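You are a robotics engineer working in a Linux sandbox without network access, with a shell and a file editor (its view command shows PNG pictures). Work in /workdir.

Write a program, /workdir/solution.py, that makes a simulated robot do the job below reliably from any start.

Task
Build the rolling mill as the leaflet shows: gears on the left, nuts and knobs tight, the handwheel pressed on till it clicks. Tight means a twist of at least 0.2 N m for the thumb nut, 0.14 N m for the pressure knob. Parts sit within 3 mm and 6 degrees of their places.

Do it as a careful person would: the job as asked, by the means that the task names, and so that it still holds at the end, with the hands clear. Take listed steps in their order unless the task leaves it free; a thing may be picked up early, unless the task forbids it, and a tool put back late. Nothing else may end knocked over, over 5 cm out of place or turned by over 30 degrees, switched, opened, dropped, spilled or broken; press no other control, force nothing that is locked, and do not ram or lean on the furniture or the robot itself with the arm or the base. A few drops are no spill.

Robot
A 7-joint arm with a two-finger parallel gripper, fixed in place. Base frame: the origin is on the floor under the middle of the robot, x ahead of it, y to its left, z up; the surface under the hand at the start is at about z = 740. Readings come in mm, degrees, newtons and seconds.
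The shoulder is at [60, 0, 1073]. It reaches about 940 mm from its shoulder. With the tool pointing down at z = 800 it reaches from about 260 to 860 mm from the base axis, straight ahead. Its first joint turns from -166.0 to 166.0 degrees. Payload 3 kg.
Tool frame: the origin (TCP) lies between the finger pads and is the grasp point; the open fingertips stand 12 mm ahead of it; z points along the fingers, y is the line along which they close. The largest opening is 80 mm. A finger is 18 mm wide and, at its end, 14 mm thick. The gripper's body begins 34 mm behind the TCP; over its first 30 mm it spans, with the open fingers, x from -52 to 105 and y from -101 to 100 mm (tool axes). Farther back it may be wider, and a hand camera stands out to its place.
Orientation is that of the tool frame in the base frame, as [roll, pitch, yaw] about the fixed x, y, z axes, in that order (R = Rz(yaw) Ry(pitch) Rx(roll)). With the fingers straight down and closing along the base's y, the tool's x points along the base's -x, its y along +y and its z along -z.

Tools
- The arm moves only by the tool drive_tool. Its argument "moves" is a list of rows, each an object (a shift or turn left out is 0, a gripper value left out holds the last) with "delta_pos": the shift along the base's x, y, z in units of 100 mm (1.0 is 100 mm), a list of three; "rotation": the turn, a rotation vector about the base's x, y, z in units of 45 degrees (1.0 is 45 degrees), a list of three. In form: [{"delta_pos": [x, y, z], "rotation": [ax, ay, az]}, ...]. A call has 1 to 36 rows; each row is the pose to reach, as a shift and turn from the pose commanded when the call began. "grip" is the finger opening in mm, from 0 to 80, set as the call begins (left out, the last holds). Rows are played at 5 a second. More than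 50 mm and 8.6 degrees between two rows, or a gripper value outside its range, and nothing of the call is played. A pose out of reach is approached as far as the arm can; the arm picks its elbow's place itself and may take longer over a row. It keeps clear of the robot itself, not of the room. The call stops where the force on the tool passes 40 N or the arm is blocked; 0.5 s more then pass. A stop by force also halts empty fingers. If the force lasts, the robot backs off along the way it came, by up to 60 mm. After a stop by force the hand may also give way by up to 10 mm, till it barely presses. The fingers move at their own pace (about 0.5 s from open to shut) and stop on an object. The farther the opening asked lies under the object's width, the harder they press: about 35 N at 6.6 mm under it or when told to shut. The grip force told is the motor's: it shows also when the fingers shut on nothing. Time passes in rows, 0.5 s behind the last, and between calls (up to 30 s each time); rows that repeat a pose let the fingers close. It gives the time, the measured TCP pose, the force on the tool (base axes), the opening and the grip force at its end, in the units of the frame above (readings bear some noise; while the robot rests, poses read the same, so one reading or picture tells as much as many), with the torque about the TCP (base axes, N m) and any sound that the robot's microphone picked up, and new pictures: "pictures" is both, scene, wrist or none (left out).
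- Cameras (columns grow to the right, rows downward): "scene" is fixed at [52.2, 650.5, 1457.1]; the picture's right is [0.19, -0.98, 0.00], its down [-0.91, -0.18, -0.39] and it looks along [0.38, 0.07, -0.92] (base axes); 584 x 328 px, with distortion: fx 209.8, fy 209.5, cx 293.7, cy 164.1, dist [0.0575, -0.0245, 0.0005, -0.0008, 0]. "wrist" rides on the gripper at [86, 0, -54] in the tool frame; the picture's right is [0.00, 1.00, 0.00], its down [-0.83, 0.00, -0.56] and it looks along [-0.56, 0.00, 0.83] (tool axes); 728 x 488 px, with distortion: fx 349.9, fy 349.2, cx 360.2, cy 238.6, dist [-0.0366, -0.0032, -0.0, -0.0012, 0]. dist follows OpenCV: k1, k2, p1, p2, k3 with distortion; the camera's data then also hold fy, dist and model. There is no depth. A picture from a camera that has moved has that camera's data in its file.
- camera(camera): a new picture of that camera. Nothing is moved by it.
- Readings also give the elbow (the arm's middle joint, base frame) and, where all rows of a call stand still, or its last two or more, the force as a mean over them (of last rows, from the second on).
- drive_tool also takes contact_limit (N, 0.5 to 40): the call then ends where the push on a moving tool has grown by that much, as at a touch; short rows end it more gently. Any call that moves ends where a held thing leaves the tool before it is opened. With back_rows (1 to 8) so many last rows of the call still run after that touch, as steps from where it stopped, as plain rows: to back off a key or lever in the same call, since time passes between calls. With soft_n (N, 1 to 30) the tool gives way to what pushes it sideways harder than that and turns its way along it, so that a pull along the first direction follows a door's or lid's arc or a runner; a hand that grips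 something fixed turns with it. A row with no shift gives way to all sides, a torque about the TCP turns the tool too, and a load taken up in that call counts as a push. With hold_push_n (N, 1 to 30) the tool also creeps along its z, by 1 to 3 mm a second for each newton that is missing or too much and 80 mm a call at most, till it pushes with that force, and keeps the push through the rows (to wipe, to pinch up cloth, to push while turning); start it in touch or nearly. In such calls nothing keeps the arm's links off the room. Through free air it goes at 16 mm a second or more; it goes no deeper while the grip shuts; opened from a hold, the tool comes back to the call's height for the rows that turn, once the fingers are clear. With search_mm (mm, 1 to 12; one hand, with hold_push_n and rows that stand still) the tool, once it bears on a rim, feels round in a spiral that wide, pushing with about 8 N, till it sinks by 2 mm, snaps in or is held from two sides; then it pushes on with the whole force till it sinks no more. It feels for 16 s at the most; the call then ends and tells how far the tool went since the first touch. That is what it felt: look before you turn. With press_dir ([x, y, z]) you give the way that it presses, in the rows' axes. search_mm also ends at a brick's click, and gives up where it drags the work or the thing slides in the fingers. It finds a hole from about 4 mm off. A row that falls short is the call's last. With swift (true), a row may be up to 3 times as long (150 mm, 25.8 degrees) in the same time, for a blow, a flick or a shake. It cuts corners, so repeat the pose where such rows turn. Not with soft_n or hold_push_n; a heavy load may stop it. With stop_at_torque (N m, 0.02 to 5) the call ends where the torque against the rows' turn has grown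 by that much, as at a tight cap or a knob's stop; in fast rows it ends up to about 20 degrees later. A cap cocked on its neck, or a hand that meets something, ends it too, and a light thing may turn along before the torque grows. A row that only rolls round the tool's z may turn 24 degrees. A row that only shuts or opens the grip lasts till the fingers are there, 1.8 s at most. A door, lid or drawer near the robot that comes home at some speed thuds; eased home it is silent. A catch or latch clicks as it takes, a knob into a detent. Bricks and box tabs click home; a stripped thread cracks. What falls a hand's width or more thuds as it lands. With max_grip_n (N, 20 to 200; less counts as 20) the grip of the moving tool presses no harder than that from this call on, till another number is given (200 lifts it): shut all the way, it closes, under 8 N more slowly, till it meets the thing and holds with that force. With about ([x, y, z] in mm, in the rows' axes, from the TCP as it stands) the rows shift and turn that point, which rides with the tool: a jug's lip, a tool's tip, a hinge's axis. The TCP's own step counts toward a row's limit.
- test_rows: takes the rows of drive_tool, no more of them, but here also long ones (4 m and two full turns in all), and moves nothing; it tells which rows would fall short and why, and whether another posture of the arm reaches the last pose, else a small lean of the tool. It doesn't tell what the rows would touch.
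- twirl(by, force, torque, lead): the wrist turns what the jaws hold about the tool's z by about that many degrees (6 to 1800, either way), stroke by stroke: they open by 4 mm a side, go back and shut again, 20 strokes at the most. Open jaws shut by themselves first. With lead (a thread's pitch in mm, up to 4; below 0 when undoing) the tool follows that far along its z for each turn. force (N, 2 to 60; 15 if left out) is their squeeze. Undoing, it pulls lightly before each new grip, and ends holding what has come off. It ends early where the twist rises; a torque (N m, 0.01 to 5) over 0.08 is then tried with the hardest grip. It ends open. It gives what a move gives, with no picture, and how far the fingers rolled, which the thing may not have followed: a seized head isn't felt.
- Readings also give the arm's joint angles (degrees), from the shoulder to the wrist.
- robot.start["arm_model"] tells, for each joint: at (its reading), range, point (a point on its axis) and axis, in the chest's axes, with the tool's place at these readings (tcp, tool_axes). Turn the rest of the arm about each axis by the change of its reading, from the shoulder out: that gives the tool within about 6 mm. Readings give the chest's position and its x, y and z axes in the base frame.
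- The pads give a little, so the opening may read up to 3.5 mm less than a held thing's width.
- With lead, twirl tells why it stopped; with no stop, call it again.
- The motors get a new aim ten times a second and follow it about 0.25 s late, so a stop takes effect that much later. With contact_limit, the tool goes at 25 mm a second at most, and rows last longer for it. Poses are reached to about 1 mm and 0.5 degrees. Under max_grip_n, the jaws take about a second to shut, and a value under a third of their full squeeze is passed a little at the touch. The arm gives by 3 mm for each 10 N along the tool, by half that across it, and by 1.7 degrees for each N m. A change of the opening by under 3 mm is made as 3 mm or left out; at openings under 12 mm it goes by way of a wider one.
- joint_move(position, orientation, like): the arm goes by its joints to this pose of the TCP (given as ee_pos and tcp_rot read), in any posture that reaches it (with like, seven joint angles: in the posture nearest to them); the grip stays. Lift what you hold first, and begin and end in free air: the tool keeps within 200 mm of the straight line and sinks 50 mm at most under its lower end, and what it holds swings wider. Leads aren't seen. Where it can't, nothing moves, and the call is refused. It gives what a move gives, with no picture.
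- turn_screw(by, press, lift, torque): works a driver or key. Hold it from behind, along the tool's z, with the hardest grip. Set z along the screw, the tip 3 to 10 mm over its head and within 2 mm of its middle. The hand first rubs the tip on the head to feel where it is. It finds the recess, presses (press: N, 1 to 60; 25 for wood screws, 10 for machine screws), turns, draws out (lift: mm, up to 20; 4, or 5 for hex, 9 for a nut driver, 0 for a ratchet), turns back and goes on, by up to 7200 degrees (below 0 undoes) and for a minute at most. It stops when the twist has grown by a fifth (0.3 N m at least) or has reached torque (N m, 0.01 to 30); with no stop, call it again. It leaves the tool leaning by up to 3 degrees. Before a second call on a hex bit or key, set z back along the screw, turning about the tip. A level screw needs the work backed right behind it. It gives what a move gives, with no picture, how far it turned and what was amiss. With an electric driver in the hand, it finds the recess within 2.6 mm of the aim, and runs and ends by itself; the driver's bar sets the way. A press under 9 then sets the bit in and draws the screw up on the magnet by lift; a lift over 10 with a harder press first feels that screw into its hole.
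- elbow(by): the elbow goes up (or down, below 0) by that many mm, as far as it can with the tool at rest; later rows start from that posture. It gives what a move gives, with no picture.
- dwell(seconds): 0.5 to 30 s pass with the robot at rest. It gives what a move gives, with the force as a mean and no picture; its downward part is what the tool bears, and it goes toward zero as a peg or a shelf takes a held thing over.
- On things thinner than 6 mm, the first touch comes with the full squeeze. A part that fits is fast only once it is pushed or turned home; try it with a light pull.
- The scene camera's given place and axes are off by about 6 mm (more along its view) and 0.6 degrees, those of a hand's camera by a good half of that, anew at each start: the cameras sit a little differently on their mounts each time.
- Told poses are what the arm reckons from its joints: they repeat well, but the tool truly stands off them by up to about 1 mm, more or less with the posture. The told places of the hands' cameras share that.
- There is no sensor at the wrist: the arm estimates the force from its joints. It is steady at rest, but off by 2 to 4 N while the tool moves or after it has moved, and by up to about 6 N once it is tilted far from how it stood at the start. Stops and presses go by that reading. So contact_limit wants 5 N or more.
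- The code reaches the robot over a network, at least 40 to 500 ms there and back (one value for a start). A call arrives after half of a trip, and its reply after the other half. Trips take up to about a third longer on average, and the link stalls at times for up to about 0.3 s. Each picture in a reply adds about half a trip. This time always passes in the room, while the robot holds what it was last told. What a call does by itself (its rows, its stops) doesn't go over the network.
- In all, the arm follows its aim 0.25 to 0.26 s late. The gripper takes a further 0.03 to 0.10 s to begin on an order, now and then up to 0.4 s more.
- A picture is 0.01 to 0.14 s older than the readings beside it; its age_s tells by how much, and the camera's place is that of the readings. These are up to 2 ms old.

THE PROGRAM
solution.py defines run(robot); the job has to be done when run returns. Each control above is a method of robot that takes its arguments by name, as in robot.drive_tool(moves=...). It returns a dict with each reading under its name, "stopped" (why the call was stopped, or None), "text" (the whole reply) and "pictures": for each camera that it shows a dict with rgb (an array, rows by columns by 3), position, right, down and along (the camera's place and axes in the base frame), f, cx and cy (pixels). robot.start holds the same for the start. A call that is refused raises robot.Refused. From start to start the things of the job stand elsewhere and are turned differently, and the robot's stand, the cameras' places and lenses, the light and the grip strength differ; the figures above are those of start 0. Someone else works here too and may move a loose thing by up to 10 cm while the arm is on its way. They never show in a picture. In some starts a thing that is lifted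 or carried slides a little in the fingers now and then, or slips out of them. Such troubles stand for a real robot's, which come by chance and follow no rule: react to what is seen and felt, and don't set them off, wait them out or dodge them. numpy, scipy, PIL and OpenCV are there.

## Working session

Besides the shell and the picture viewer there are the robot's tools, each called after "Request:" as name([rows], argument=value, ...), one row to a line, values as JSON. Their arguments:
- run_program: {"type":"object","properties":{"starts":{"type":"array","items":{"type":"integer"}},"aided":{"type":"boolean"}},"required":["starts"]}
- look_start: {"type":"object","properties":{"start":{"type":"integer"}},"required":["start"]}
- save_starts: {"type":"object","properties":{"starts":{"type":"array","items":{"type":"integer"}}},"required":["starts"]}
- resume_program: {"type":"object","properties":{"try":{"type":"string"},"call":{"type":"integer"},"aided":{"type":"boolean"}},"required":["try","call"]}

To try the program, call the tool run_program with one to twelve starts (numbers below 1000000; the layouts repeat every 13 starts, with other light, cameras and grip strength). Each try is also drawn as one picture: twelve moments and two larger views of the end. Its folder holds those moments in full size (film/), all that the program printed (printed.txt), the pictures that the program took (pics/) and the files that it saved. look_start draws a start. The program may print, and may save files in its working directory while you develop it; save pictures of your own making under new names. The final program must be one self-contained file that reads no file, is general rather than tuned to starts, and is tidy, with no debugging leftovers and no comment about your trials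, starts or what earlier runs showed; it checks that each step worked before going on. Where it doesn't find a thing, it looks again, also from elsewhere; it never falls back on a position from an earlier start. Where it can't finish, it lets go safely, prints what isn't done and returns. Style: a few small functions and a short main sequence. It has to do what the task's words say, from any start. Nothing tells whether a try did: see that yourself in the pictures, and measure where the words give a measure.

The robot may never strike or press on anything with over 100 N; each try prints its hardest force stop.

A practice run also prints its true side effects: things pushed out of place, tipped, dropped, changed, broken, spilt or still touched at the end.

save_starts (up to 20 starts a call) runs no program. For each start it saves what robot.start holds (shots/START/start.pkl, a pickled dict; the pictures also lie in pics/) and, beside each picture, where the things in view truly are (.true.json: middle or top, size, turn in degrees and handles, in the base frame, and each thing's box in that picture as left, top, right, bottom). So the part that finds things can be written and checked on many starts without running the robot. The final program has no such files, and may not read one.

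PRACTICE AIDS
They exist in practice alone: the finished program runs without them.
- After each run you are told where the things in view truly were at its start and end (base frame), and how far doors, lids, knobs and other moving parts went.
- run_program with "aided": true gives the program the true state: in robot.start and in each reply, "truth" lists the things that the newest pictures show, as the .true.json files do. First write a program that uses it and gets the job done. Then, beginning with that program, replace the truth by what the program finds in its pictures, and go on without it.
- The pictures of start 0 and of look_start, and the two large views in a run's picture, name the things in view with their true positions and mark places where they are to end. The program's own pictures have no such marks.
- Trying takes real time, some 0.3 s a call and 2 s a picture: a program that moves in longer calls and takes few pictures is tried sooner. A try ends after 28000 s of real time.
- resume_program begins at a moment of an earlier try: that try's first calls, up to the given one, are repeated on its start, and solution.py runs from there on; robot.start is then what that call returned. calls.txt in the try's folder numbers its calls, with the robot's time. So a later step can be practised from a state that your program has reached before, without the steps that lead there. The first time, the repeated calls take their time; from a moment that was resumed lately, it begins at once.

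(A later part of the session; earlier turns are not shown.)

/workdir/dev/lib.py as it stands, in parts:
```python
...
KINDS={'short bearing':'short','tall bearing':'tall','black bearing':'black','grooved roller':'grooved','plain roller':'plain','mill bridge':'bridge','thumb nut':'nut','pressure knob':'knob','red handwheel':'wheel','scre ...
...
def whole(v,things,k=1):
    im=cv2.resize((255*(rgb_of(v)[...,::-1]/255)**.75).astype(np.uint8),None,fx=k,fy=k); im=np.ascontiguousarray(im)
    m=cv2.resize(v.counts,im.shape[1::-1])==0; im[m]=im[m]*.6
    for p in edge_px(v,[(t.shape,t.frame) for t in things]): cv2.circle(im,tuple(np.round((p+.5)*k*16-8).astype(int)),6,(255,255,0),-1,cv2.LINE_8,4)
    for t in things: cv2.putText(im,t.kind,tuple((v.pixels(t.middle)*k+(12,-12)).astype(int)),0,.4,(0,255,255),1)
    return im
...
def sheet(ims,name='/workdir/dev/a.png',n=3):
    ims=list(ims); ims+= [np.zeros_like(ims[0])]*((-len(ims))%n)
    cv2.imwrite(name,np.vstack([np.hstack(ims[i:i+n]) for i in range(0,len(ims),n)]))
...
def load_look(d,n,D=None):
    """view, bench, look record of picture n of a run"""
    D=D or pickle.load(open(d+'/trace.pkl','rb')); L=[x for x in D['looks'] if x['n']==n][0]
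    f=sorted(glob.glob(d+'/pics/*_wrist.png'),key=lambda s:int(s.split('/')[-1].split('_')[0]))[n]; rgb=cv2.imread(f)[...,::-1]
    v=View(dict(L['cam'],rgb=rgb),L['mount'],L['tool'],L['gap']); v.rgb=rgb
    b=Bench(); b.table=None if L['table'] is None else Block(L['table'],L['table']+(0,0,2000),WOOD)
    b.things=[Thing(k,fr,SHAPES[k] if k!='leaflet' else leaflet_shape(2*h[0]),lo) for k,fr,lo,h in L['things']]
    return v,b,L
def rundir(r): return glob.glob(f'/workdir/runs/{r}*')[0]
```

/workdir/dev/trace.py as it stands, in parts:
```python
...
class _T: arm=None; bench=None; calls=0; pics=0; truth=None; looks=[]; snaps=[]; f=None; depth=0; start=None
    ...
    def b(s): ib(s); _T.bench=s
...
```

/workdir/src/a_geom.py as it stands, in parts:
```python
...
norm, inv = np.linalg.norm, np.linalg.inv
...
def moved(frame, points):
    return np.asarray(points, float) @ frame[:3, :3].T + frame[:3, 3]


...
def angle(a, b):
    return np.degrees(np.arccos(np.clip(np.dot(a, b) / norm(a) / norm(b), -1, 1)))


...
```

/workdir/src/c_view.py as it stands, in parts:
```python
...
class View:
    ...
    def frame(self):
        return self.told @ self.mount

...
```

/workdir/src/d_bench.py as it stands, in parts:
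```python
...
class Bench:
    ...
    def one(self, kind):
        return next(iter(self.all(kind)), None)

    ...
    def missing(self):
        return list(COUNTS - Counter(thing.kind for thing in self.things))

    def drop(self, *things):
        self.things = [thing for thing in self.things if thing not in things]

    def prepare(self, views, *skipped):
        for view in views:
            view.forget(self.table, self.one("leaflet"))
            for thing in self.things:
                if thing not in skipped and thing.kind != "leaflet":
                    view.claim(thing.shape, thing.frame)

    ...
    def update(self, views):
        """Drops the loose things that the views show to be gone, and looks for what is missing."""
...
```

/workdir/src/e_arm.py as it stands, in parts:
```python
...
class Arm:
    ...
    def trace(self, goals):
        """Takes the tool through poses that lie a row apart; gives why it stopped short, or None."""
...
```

```bash
cd /workdir; for f in trace.py mk.sh p4.py r1.py srch.py lib.py x1.py tb.sh lk.py ch.py; do echo "#### $f"; cat dev/$f; done; ls runs | tail -20
```

```text
#### trace.py


# ---- dev trace (not part of the final program)
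import pickle, time, os, functools
np.set_printoptions(precision=1, suppress=True, linewidth=200)
_KINDS={'short bearing':'short','tall bearing':'tall','black bearing':'black','grooved roller':'grooved','plain roller':'plain','mill bridge':'bridge','thumb nut':'nut','pressure knob':'knob','red handwheel':'wheel','screw holder':'holder','roller rest':'rest','leaflet':'leaflet'}
class _T: arm=None; bench=None; calls=0; pics=0; truth=None; looks=[]; snaps=[]; f=None; depth=0; start=None
def _log(*a):
    if _T.f is None: _T.f=open('log.txt','w')
    print(' '*_T.depth+' '.join(str(x) for x in a),file=_T.f,flush=True)
def _M():
    m=_T.bench and _T.bench.one('mill'); return m.frame if m else np.eye(4)
def _state(b): return [(t.kind,t.frame.copy(),t.loose,t.shape.half) for t in b.things]
def _cmp(t):
    ts=[x for x in (_T.truth or []) if _KINDS.get(x['name'])==t.kind]
    if not ts: return ''
    x=min(ts,key=lambda x:norm(x['centre']-t.middle)); return f"err{(t.middle-x['centre'])@_M()[:3,:3]} tilt {angle(t.frame[:3,2],(0,0,1)):.0f}/{x['tilt']}"
def _d(t): return 'None' if t is None else f"{t.kind}{moved(inv(_M()),t.middle)} r{t.rank} {_cmp(t)}"
_call=Arm.call
def _c(self,control,**k):
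    _T.calls+=1
    try: return _call(self,control,**k)
    finally:
        r=self.reply; o={a:(round(b,2) if isinstance(b,float) else b) for a,b in k.items() if a in('grip','contact_limit','stop_at_torque','search_mm','hold_push_n')}
        _log(f". {_T.calls} {r['time_s']:.0f}s {control[0]}{len(k.get('moves',''))}",o or '',(inv(_M())@self.tool)[:3,3],f"t{askew(self.tool,DOWN):.0f} F",self.force,'g',self.gap,"q"+",".join(f"{a:.0f}" for a in self.angles),r.get('heard') or '',(r['stopped'] or '').replace('stopped in ','').replace('the force on the tool changed by as much as was asked','touch').replace('; the commanded pose is now the measured one','')[:110])
Arm.call=_c
def _look(self):
    _T.calls+=1; _T.pics+=1; r=self.robot.camera(camera='wrist'); _T.truth=r.get('truth'); p=r['pictures']['wrist']
    _T.looks.append(dict(n=_T.pics,call=_T.calls,cam={k:v for k,v in p.items() if k!='rgb'},mount=self.mount,tool=self.tool,gap=self.gap,truth=_T.truth,things=_state(_T.bench),table=_T.bench.table and _T.bench.table.low,held=self.held and (self.held.kind,self.in_hand)))
    _log(f". {_T.calls} pic {_T.pics}"); return View(p,self.mount,self.tool,self.gap)
Arm.look=_look
def _wrap(name,before=None,after=None,cls=None):
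    f=getattr(cls,name) if cls else globals()[name]
    @functools.wraps(f)
    def g(*a,**k):
        _log('>',name,before(*a,**k) if before else ''); _T.depth+=1; t=time.process_time()
        try: r=f(*a,**k)
        except Trouble as e: _T.depth-=1; _log('!',name,e); raise
        _T.depth-=1; _log('<',name,after(r,*a,**k) if after else '',f'cpu{time.process_time()-t:.1f}'); return r
    setattr(cls,name,g) if cls else globals().__setitem__(name,g)
def _snap(arm,bench,kind,seat):
    _T.snaps.append(dict(call=_T.calls,kind=kind,seat=seat,things=_state(bench),table=bench.table.low,mount=arm.mount)); _dump(); return f'{kind} {seat[:3,3]} STEP {len(_T.snaps)-1} at call {_T.calls}'
def _dump(): pickle.dump(dict(looks=_T.looks,snaps=_T.snaps,start=_T.start),open('trace.pkl','wb'))
def _inhand(arm,*a):
    h=inv(arm.in_hand); return f"tcp in part {h[:3,3]} pivot {askew(h,DOWN):.1f} {_cmp(arm.held)}"
def _checked(r,arm,bench,view):
    v=judge([view],arm.held.shape,arm.held.frame); m=bench.one('mill'); bench.prepare([view],m); f=inv(m.frame)@fit([view],m.shape,m.frame,LEVEL)
    return f"{_inhand(arm)} p{v.paint:.2f} e{v.edges:.2f} mill refit {f[:2,3]} {heading(f[:,0]):.1f}"
_wrap('find_mill',after=lambda r,a,b:f"{_M()[:3,3]}")
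_wrap('true_camera',after=lambda r,a,b,v:f"{_M()[:3,3]} {heading(_M()[:,0]):.2f} mount {a.mount[:3,3]} {rotvec(a.mount).round(2).tolist()}")
_wrap('survey',after=lambda r,a,b,*x,**k:f"missing {b.missing()}")
_wrap('locate',lambda a,b,k:k,lambda r,*a:_d(r[0]))
_wrap('review',lambda s,v,t:_d(t),lambda r,*a:_d(r),Bench)
_wrap('update',None,lambda r,s,v:f"missing {s.missing()}",Bench)
_wrap('plan_move',after=lambda r,*a:f"to {(inv(_M())@seat_of(r[1]))[:3,3]} {'holder' if r[1].base else ''}")
_wrap('take',lambda a,b,t,p,v:f"w{p.grip.width} open {p.opening} skew {p.skew} cost {p.grip.cost:.0f}",lambda r,a,*x:_inhand(a))
_wrap('check_hold',None,_checked)
_wrap('set_down'); _wrap('recover'); _wrap('tighten'); _wrap('push_home')
_wrap('insert',after=lambda r,a,b,p:f"left {(inv(seat_of(p))@a.held.frame)[:3,3]}"); _wrap('enter',after=lambda r,a,b,p:f"left {(inv(seat_of(p))@a.held.frame)[:3,3]}")
_wrap('feel_top',after=lambda r,*a:f"high {r:.1f}")
_wrap('mount',_snap)
_run=run
RESUME=globals().get('RESUME')
def run(robot):
    ia,ib=Arm.__init__,Bench.__init__
    if RESUME:
        D=pickle.load(open(RESUME[0],'rb')); S=D['snaps'][RESUME[1]]
        for k in ('arm_model','chest axes','chest position'): robot.start.setdefault(k,D['start'][k])
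    _T.start={k:v for k,v in robot.start.items() if k!='pictures'}
    def a(s,*x): ia(s,*x); _T.arm=s
    def b(s): ib(s); _T.bench=s
    Arm.__init__,Bench.__init__=a,b
    try:
        if not RESUME: return _run(robot)
        arm,bench=Arm(robot),Bench(); arm.mount=S['mount']; bench.table=Block(S['table'],S['table']+(0,0,2000),WOOD); _T.calls=S['call']
        bench.things=[Thing(k,fr,SHAPES[k] if k!='leaflet' else leaflet_shape(2*h[0]),lo) for k,fr,lo,h in S['things']]
        _T.snaps=D['snaps'][:RESUME[1]]
        for step in STEPS[RESUME[1]:RESUME[2]]: mount(arm,bench,*step)
        withdraw(arm,bench)
    finally:
        _dump(); print(f"calls {_T.calls} pics {_T.pics} cpu {time.process_time():.0f} t {_T.arm.reply['time_s']:.0f}")
#### mk.sh
#!/bin/bash
# builds solution.py: sources + the given dev files
cd /workdir; cat src/[a-z]_*.py "$@" > solution.py; python3 -m pyflakes solution.py 2>/dev/null | head; python3 -c "import ast;ast.parse(open('solution.py').read())"
#### p4.py
# offline: flips for each kind and rank at a free spot
exec(open('dev/lib.py').read())
d=rundir('026_start28'); D=pickle.load(open(d+'/trace.pkl','rb')); S=D['snaps'][9]
class R: start=D['start']
arm=Arm(R); M=[fr for k,fr,*_ in S['things'] if k=='mill'][0]
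for kind in sys.argv[1:]:
  for rank in range(1,len(RESTS[kind])):
   for yaw in (0,100):
    b=Bench(); b.table=Block(S['table'],S['table']+(0,0,2000),WOOD)
    b.things=[Thing(k,fr,SHAPES[k] if k!='leaflet' else leaflet_shape(2*h[0]),lo) for k,fr,lo,h in S['things'] if k!=kind]
    t=Thing(kind,M@shift(-60,-150)@turn(z=yaw)@resting(kind,RESTS[kind][rank][0]),SHAPES[kind]); b.things.append(t); t0=time.time()
    try:
        pick,place=plan_move(arm,b,t); e=Thing(kind,seat_of(place),t.shape)
        print(kind,rank,yaw,'->',e.rank,'w',pick.grip.width,'lean',round(askew(approach(pick.frame,pick),DOWN)),round(askew(seat_of(place)@pick.grip.tool,DOWN)),'up',e.up,(inv(M)@e.frame)[:2,3],f'{time.time()-t0:.1f}s')
    except Trouble as e: print(kind,rank,yaw,e,f'{time.time()-t0:.1f}s')
#### r1.py
exec(open('dev/lib.py').read())
d=rundir(sys.argv[1]); D=pickle.load(open(d+'/trace.pkl','rb')); ns=list(map(int,sys.argv[2].split(',')))
vs=[load_look(d,n,D) for n in ns]; b=vs[0][1]; views=[v[0] for v in vs]
t=min([x for x in b.things if x.kind in('grooved','plain') and x.loose],key=lambda x:norm(x.middle-views[0].eye))
b.prepare(views,t); ims=[]
for k in ('grooved','plain'):
    th=Thing(k,t.frame.copy(),SHAPES[k]); vd=refit(views,th); print(k,vd, th.frame[:3,3])
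    ims+=[text(overlay(v,[(th.shape,th.frame)],30,400),k) for v in views]
sheet(ims,n=4)
#### srch.py
import re,sys,glob,collections
out=collections.defaultdict(list)
for f in sorted(glob.glob(f'runs/{sys.argv[1]}*/log.txt')):
    L=open(f).read().split('\n'); kind=None; prev=None
    for i,l in enumerate(L):
        m=re.search(r'> mount (\w+)',l)
        if m: kind=m[1]
        m=re.match(r' *\. \d+ (\d+)s \w+ (\{.*\})? *\[([^\]]*)\]',l)
        if m:
            p=[float(x) for x in m[3].split()]; t=int(m[1])
            if 'search_mm' in l: out[kind].append(f"{prev[1][2]-p[2]:.1f}{'' if 'sank' in l else '!'}({((p[0]-prev[1][0])**2+(p[1]-prev[1][1])**2)**.5:.1f})")
            prev=(t,p)
for k,v in out.items(): print(k,' '.join(v))
#### lib.py
import pickle,glob,sys,time,os
for f in sorted(glob.glob('/workdir/src/[a-z]_*.py')): exec(compile(open(f).read(),f,'exec'))
np.set_printoptions(precision=2,suppress=True,linewidth=170)
KINDS={'short bearing':'short','tall bearing':'tall','black bearing':'black','grooved roller':'grooved','plain roller':'plain','mill bridge':'bridge','thumb nut':'nut','pressure knob':'knob','red handwheel':'wheel','screw holder':'holder','roller rest':'rest','leaflet':'leaflet'}
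CAMPOSE=pose(np.array([[0,1,0],[-.827,0,-.562],[-.562,0,.827]]).T,(86,0,-54))
def mkview(p,gap=80,mount=np.eye(4)):
    axes=np.array([p["right"],p["down"],p["along"]]).T
    v=View(p,mount,pose(axes,p['position'])@inv(CAMPOSE),gap); v.rgb=np.asarray(p['rgb']); return v
def rgb_of(v): return v.rgb if hasattr(v,'rgb') else ((v.tone/15.8)**2-4).clip(0,255)
def edge_px(v,items):
    pts=[np.zeros((0,2))]
    for sh,T in items:
        P=moved(T,sh.seen_from(moved(inv(T),v.eye))[:,:3]); pts.append(v.pixels(P))
    return np.vstack(pts)
def whole(v,things,k=1):
    im=cv2.resize((255*(rgb_of(v)[...,::-1]/255)**.75).astype(np.uint8),None,fx=k,fy=k); im=np.ascontiguousarray(im)
    m=cv2.resize(v.counts,im.shape[1::-1])==0; im[m]=im[m]*.6
    for p in edge_px(v,[(t.shape,t.frame) for t in things]): cv2.circle(im,tuple(np.round((p+.5)*k*16-8).astype(int)),6,(255,255,0),-1,cv2.LINE_8,4)
    for t in things: cv2.putText(im,t.kind,tuple((v.pixels(t.middle)*k+(12,-12)).astype(int)),0,.4,(0,255,255),1)
    return im
def overlay(v,items,pad=15,size=300,flip=False):
    pts=edge_px(v,items)
    if len(pts)==0: return np.zeros((size,size,3),np.uint8)
    lo=pts.min(0)-pad;hi=pts.max(0)+pad;c=(lo+hi)/2;k=size/(hi-lo).max()
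    n=size; s=-k if flip else k
    M=np.array([[s,0,n/2-s*c[0]],[0,s,n/2-s*c[1]]])
    im=cv2.warpAffine((255*(rgb_of(v)[...,::-1]/255)**.75).astype(np.uint8),M,(n,n),flags=cv2.INTER_CUBIC)
    for p in pts@M[:,:2].T+M[:,2]: cv2.circle(im,tuple(np.round(p*16).astype(int)),12,(255,255,0),-1,cv2.LINE_AA,4)
    return im
def sheet(ims,name='/workdir/dev/a.png',n=3):
    ims=list(ims); ims+= [np.zeros_like(ims[0])]*((-len(ims))%n)
    cv2.imwrite(name,np.vstack([np.hstack(ims[i:i+n]) for i in range(0,len(ims),n)]))
def text(im,s): cv2.putText(im,s,(3,13),0,.45,(0,255,255),1); return im
def compare(things,truth):
    out=[]; used=set()
    for t in truth:
        k=KINDS[t['name']]; c=np.array(t['centre']); m=[x for x in things if x.kind==k and norm(x.middle-c)<15]
        if not m: out.append(f'MISSING {k}{c}'); continue
        x=m[0]; used.add(id(x)); tilt=angle(x.frame[:3,2],(0,0,1)); v=getattr(x,'verdict',None)
        bad=norm(x.middle-c)>6 or (k not in('grooved','plain') and abs(tilt-t['tilt'])>8)
        if bad or (v and (v.paint<.65 or v.edges<.5)): out.append(f"{'BAD ' if bad else ''}{k} d{norm(x.middle-c):.1f} t{tilt:.0f}/{t['tilt']}"+(f" p{v.paint:.2f} e{v.edges:.2f}" if v else ''))
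    out+=[f'EXTRA {x.kind}{x.middle.round()}' for x in things if id(x) not in used and x.kind not in('mill','leaflet','rest','holder')]
    return out

def load_survey(f):
    LOG,mount,things,start=pickle.load(open(f,'rb')); vs=[]
    for p,tool,gap,tr in LOG: v=View(p,mount,tool,gap); vs.append(v)
    truth=list({(t['name'],tuple(t['centre'])):t for *_,tr in LOG for t in tr if t['name']!='leaflet'}.values())
    return vs,truth,[fr for k,fr,_ in things if k=='mill'][0],start

def load_look(d,n,D=None):
    """view, bench, look record of picture n of a run"""
    D=D or pickle.load(open(d+'/trace.pkl','rb')); L=[x for x in D['looks'] if x['n']==n][0]
    f=sorted(glob.glob(d+'/pics/*_wrist.png'),key=lambda s:int(s.split('/')[-1].split('_')[0]))[n]; rgb=cv2.imread(f)[...,::-1]
    v=View(dict(L['cam'],rgb=rgb),L['mount'],L['tool'],L['gap']); v.rgb=rgb
    b=Bench(); b.table=None if L['table'] is None else Block(L['table'],L['table']+(0,0,2000),WOOD)
    b.things=[Thing(k,fr,SHAPES[k] if k!='leaflet' else leaflet_shape(2*h[0]),lo) for k,fr,lo,h in L['things']]
    return v,b,L
def rundir(r): return glob.glob(f'/workdir/runs/{r}*')[0]
#### x1.py
def setup(robot,run_,step):
    D=pickle.load(open(f'/workdir/runs/{run_}/trace.pkl','rb')); S=D['snaps'][step]
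    for k in ('arm_model','chest axes','chest position'): robot.start.setdefault(k,D['start'][k])
    arm,bench=Arm(robot),Bench(); arm.mount=S['mount']; bench.table=Block(S['table'],S['table']+(0,0,2000),WOOD); _T.arm,_T.bench=arm,bench; _T.start=D['start']
    bench.things=[Thing(k,fr,SHAPES[k] if k!='leaflet' else leaflet_shape(2*h[0]),lo) for k,fr,lo,h in S['things']]
    return arm,bench,bench.one('mill').frame
def at(arm,M,*p): return pose(arm.R0,moved(M,p))
def run(robot):
    arm,bench,M=setup(robot,'027_start30',0); arm.R0=arm.tool[:3,:3]
    for dx,dy in [(0,-.6),(0,0.6),(0,-2),(0,2),(-1.5,0),(1.5,0),(-1.5,-1.5),(0,0),(0,3.5)]:
        _log('TRIAL',dx,dy); arm.settle(at(arm,M,47.5+dx,dy,122.5))
        left=arm.press(DOWNWARD,12,9)
        if left>1:
            arm.call('drive_tool',moves=[{}]*3,hold_push_n=8,search_mm=3,press_dir=[0,0,-1]); _log('   TEXT',arm.reply['stopped'])
        arm.press(DOWNWARD,arm.tool[2,3]-TABLE-100,24)
        arm.line(shift(z=20)@arm.tool,4); arm.line(at(arm,M,47.5,0.6,126),4)
        arm.look(); _log([ (t['centre'],t['tilt']) for t in _T.truth if t['name']=='short bearing'][0])
    _dump()
#### tb.sh
#!/bin/bash
# tb.sh RUN PATTERN [nth] [before] [after]
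f=runs/$1/log.txt; n=$(grep -n "$2" $f | sed -n "${3:-1}p" | cut -d: -f1); sed -n "$((n-${4:-10})),$((n+${5:-3}))p" $f | sed -e 's/^ *//' -e 's/  */ /g' -e 's/\[ /[/g' -e "s/'contact_limit'/cl/" -e "s/'stop_at_torque'/tq/" -e "s/'hold_push_n': 8, 'search_mm'/srch/" -e 's/it sank and bears again, or is held from two sides/SANK/' -e 's/ cpu[0-9.]*$//' | cut -c1-${W:-175}
#### lk.py
# lk.py RUN n,n,n [size] : the held part (or the whole picture) with the model as believed before the look
exec(open('dev/lib.py').read())
d=rundir(sys.argv[1]); D=pickle.load(open(d+'/trace.pkl','rb')); ims=[]
for n in map(int,sys.argv[2].split(',')):
    v,b,L=load_look(d,n,D)
    if L['held'] and len(sys.argv)>3: ims.append(text(overlay(v,[(SHAPES[L['held'][0]],L['tool']@L['held'][1])],40,int(sys.argv[3]),True),str(n)))
    else: b.prepare([v]); ims.append(text(whole(v,[t for t in b.things if t.kind!='leaflet'],.75),str(n)))
sheet(ims,n=min(len(ims),4 if len(sys.argv)>3 else 3))
#### ch.py
exec(open('dev/lib.py').read())
import collections
res=collections.defaultdict(list)
for d in sorted(sum([glob.glob(f'runs/{r}*') for r in sys.argv[1:]],[])):
    D=pickle.load(open(d+'/trace.pkl','rb'))
    for L in D['looks']:
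        if not L['held'] or not L['truth']: continue
        v,b,_=load_look(d,L['n'],D); k,ih=L['held']; fr=L['tool']@ih
        th=min(b.all(k),key=lambda t:apart(t.frame,fr)); ts=[x for x in L['truth'] if KINDS.get(x['name'])==k]
        if not ts: continue
        c=np.array(min(ts,key=lambda x:norm(x['centre']-th.middle))['centre'])
        b.prepare([v],*b.things); ways=ANY_WAY[[2] if askew(L['tool'],DOWN)<20 else [0,2]]
        starts=[shift(*slide*way)@fr for slide in (0,4,8,12) for way in (DOWNWARD,L['tool'][:3,2])[:len(ways)]]
        frames=[fit([v],th.shape,f,ways,L['tool'],(4,3,2,2,1.5,1.5)) for f in starts]; ms=[judge([v],th.shape,f).merit for f in frames]
        near=max([m for m,f in zip(ms,frames) if apart(f,fr)<3]+[judge([v],th.shape,fr).merit]); far=max([(m,apart(f,fr),norm(moved(f,th.shape.middle)-c)) for m,f in zip(ms,frames) if apart(f,fr)>=3],default=(0,0,0))
        true=norm(c-th.middle)
        if true>3 or far[0]>0.97*near: print(d[5:],L['n'],k,f'true {true:.1f}',(c-th.middle).round(1),f'ratio {far[0]/near:.2f} far {far[1]:.1f} err {far[2]:.1f}')
        res[k].append(far[0]/near)
print({k:(len(v),round(float(np.median(v)),2)) for k,v in res.items()})
026_start25
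026_start28
027_start25
027_start26
027_start27
027_start28
027_start29
027_start30
027_start31
028_start30
029_start29
030_start30
031_start32
031_start33
031_start34
031_start35
031_start36
031_start37
031_start38
031_start39
```

```bash
cd /workdir; export OMP_NUM_THREADS=1; nproc; (timeout 500 python3 dev/p4.py nut wheel > /tmp/o1.txt 2>&1 &) ; timeout 300 python3 dev/r1.py 031_start32 56,57; cat > dev/s1.py <<'EOF'
# s1.py RUN n,n,.. [kinds to drop]: search in logged pictures
exec(open('dev/lib.py').read())
d=rundir(sys.argv[1]); D=pickle.load(open(d+'/trace.pkl','rb')); ns=list(map(int,sys.argv[2].split(',')))
vs=[load_look(d,n,D) for n in ns]; b=vs[-1][1]; views=[v[0] for v in vs]; b.fallen=True
b.drop(*[t for t in b.things if t.kind in sys.argv[3:] and t.loose])
print('missing',b.missing()); t0=time.time(); before=list(b.things); b.update(views); print('missing',b.missing(),time.time()-t0)
M=b.one('mill').frame
for t in b.things:
    if t not in before:
        tr=[x for v in vs for x in (v[2]['truth'] or []) if KINDS.get(x['name'])==t.kind]
        x=min(tr,key=lambda x:norm(x['centre']-t.middle)) if tr else None
        print(t.kind,moved(inv(M),t.middle),t.rank,t.perched,x and (t.middle-x['centre'],x['tilt'],angle(t.frame[:3,2],(0,0,1))))
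b.prepare(views)
sheet([whole(v,[t for t in b.things if t not in before],.75) for v in views],n=2)
EOF
grep -n 'slipped' -A14 runs/031_start33/log.txt | grep -v ' d[0-9]' | head -30; sleep 20; cat /tmp/o1.txt
```

```text
1
grooved Verdict(merit=np.float64(7613.102015058602), paint=np.float64(0.8900818668927193), edges=np.float64(0.5349882930154528), area=np.float64(6413.759538092616)) [106.11 811.02 763.82]
plain Verdict(merit=np.float64(8490.876440962775), paint=np.float64(0.8910927746715215), edges=np.float64(0.5538558077722869), area=np.float64(6885.078899974878)) [106.06 811.05 763.82]
894:  ! enter the thumb nut slipped out of the fingers
895: ! insert the thumb nut slipped out of the fingers
896- > recover 
900-  . 616 pic 81
903-  . 619 pic 82
905-  . 621 pic 83
906-  > update 
907-  < update missing [] cpu0.6
908- < recover  cpu1.4
909- > locate nut
--
1431:  ! enter the handwheel slipped out of the fingers
1432: ! insert the handwheel slipped out of the fingers
1433- > recover 
1439-  . 1021 pic 115
1442-  . 1024 pic 116
1444-  . 1026 pic 117
1445-  > update 
1446-  < update missing ['wheel'] cpu1.4
```

```bash
cd /workdir; export OMP_NUM_THREADS=1; timeout 300 python3 dev/s1.py 031_start33 115,116,117; cat /tmp/o1.txt
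```

```text
missing ['wheel']
missing [] 1.0300602912902832
wheel [104.15  -1.12  41.41] 1 False (array([ 0.83,  0.53, -0.59]), 90, np.float64(90.0))
```

```bash
cd /workdir; sleep 45; cat /tmp/o1.txt; ps aux | grep p4 | head -3
```

```text
agent    30024  0.0  0.0   7696  3260 ?        S    00:28   0:00 timeout 500 python3 dev/p4.py nut wheel
agent    30068  0.0  0.0   4320  2608 ?        S    00:30   0:00 grep p4
```

```bash
cd /workdir; pkill -f dev/p4.py; export OMP_NUM_THREADS=1; timeout 200 python3 -u dev/p4.py nut wheel
```

```text
nut 1 0 -> 0 w 25.3 lean 30 48 up [0.21 0.   0.98] [-162.98 -160.  ] 0.8s
nut 1 100 -> 0 w 25.3 lean 24 30 up [0.59 0.   0.81] [-160.   -169.01] 1.5s
nut 2 0 -> 1 w 25.3 lean 24 54 up [ 0.98  0.   -0.21] [-168.21 -160.  ] 0.5s
nut 2 100 -> 1 w 25.3 lean 24 54 up [ 0.98  0.   -0.21] [-168.21 -160.  ] 0.5s
wheel 1 0 -> 0 w 23.5 lean 42 48 up [0. 0. 1.] [-200. -140.] 1.3s
wheel 1 100 -> 0 w 23.5 lean 24 42 up [0.41 0.   0.91] [-208.23 -128.23] 11.1s
wheel 2 0 the handwheel lies where the hand cannot take it 63.4s
wheel 2 100 the handwheel lies where the hand cannot take it 73.2s
```

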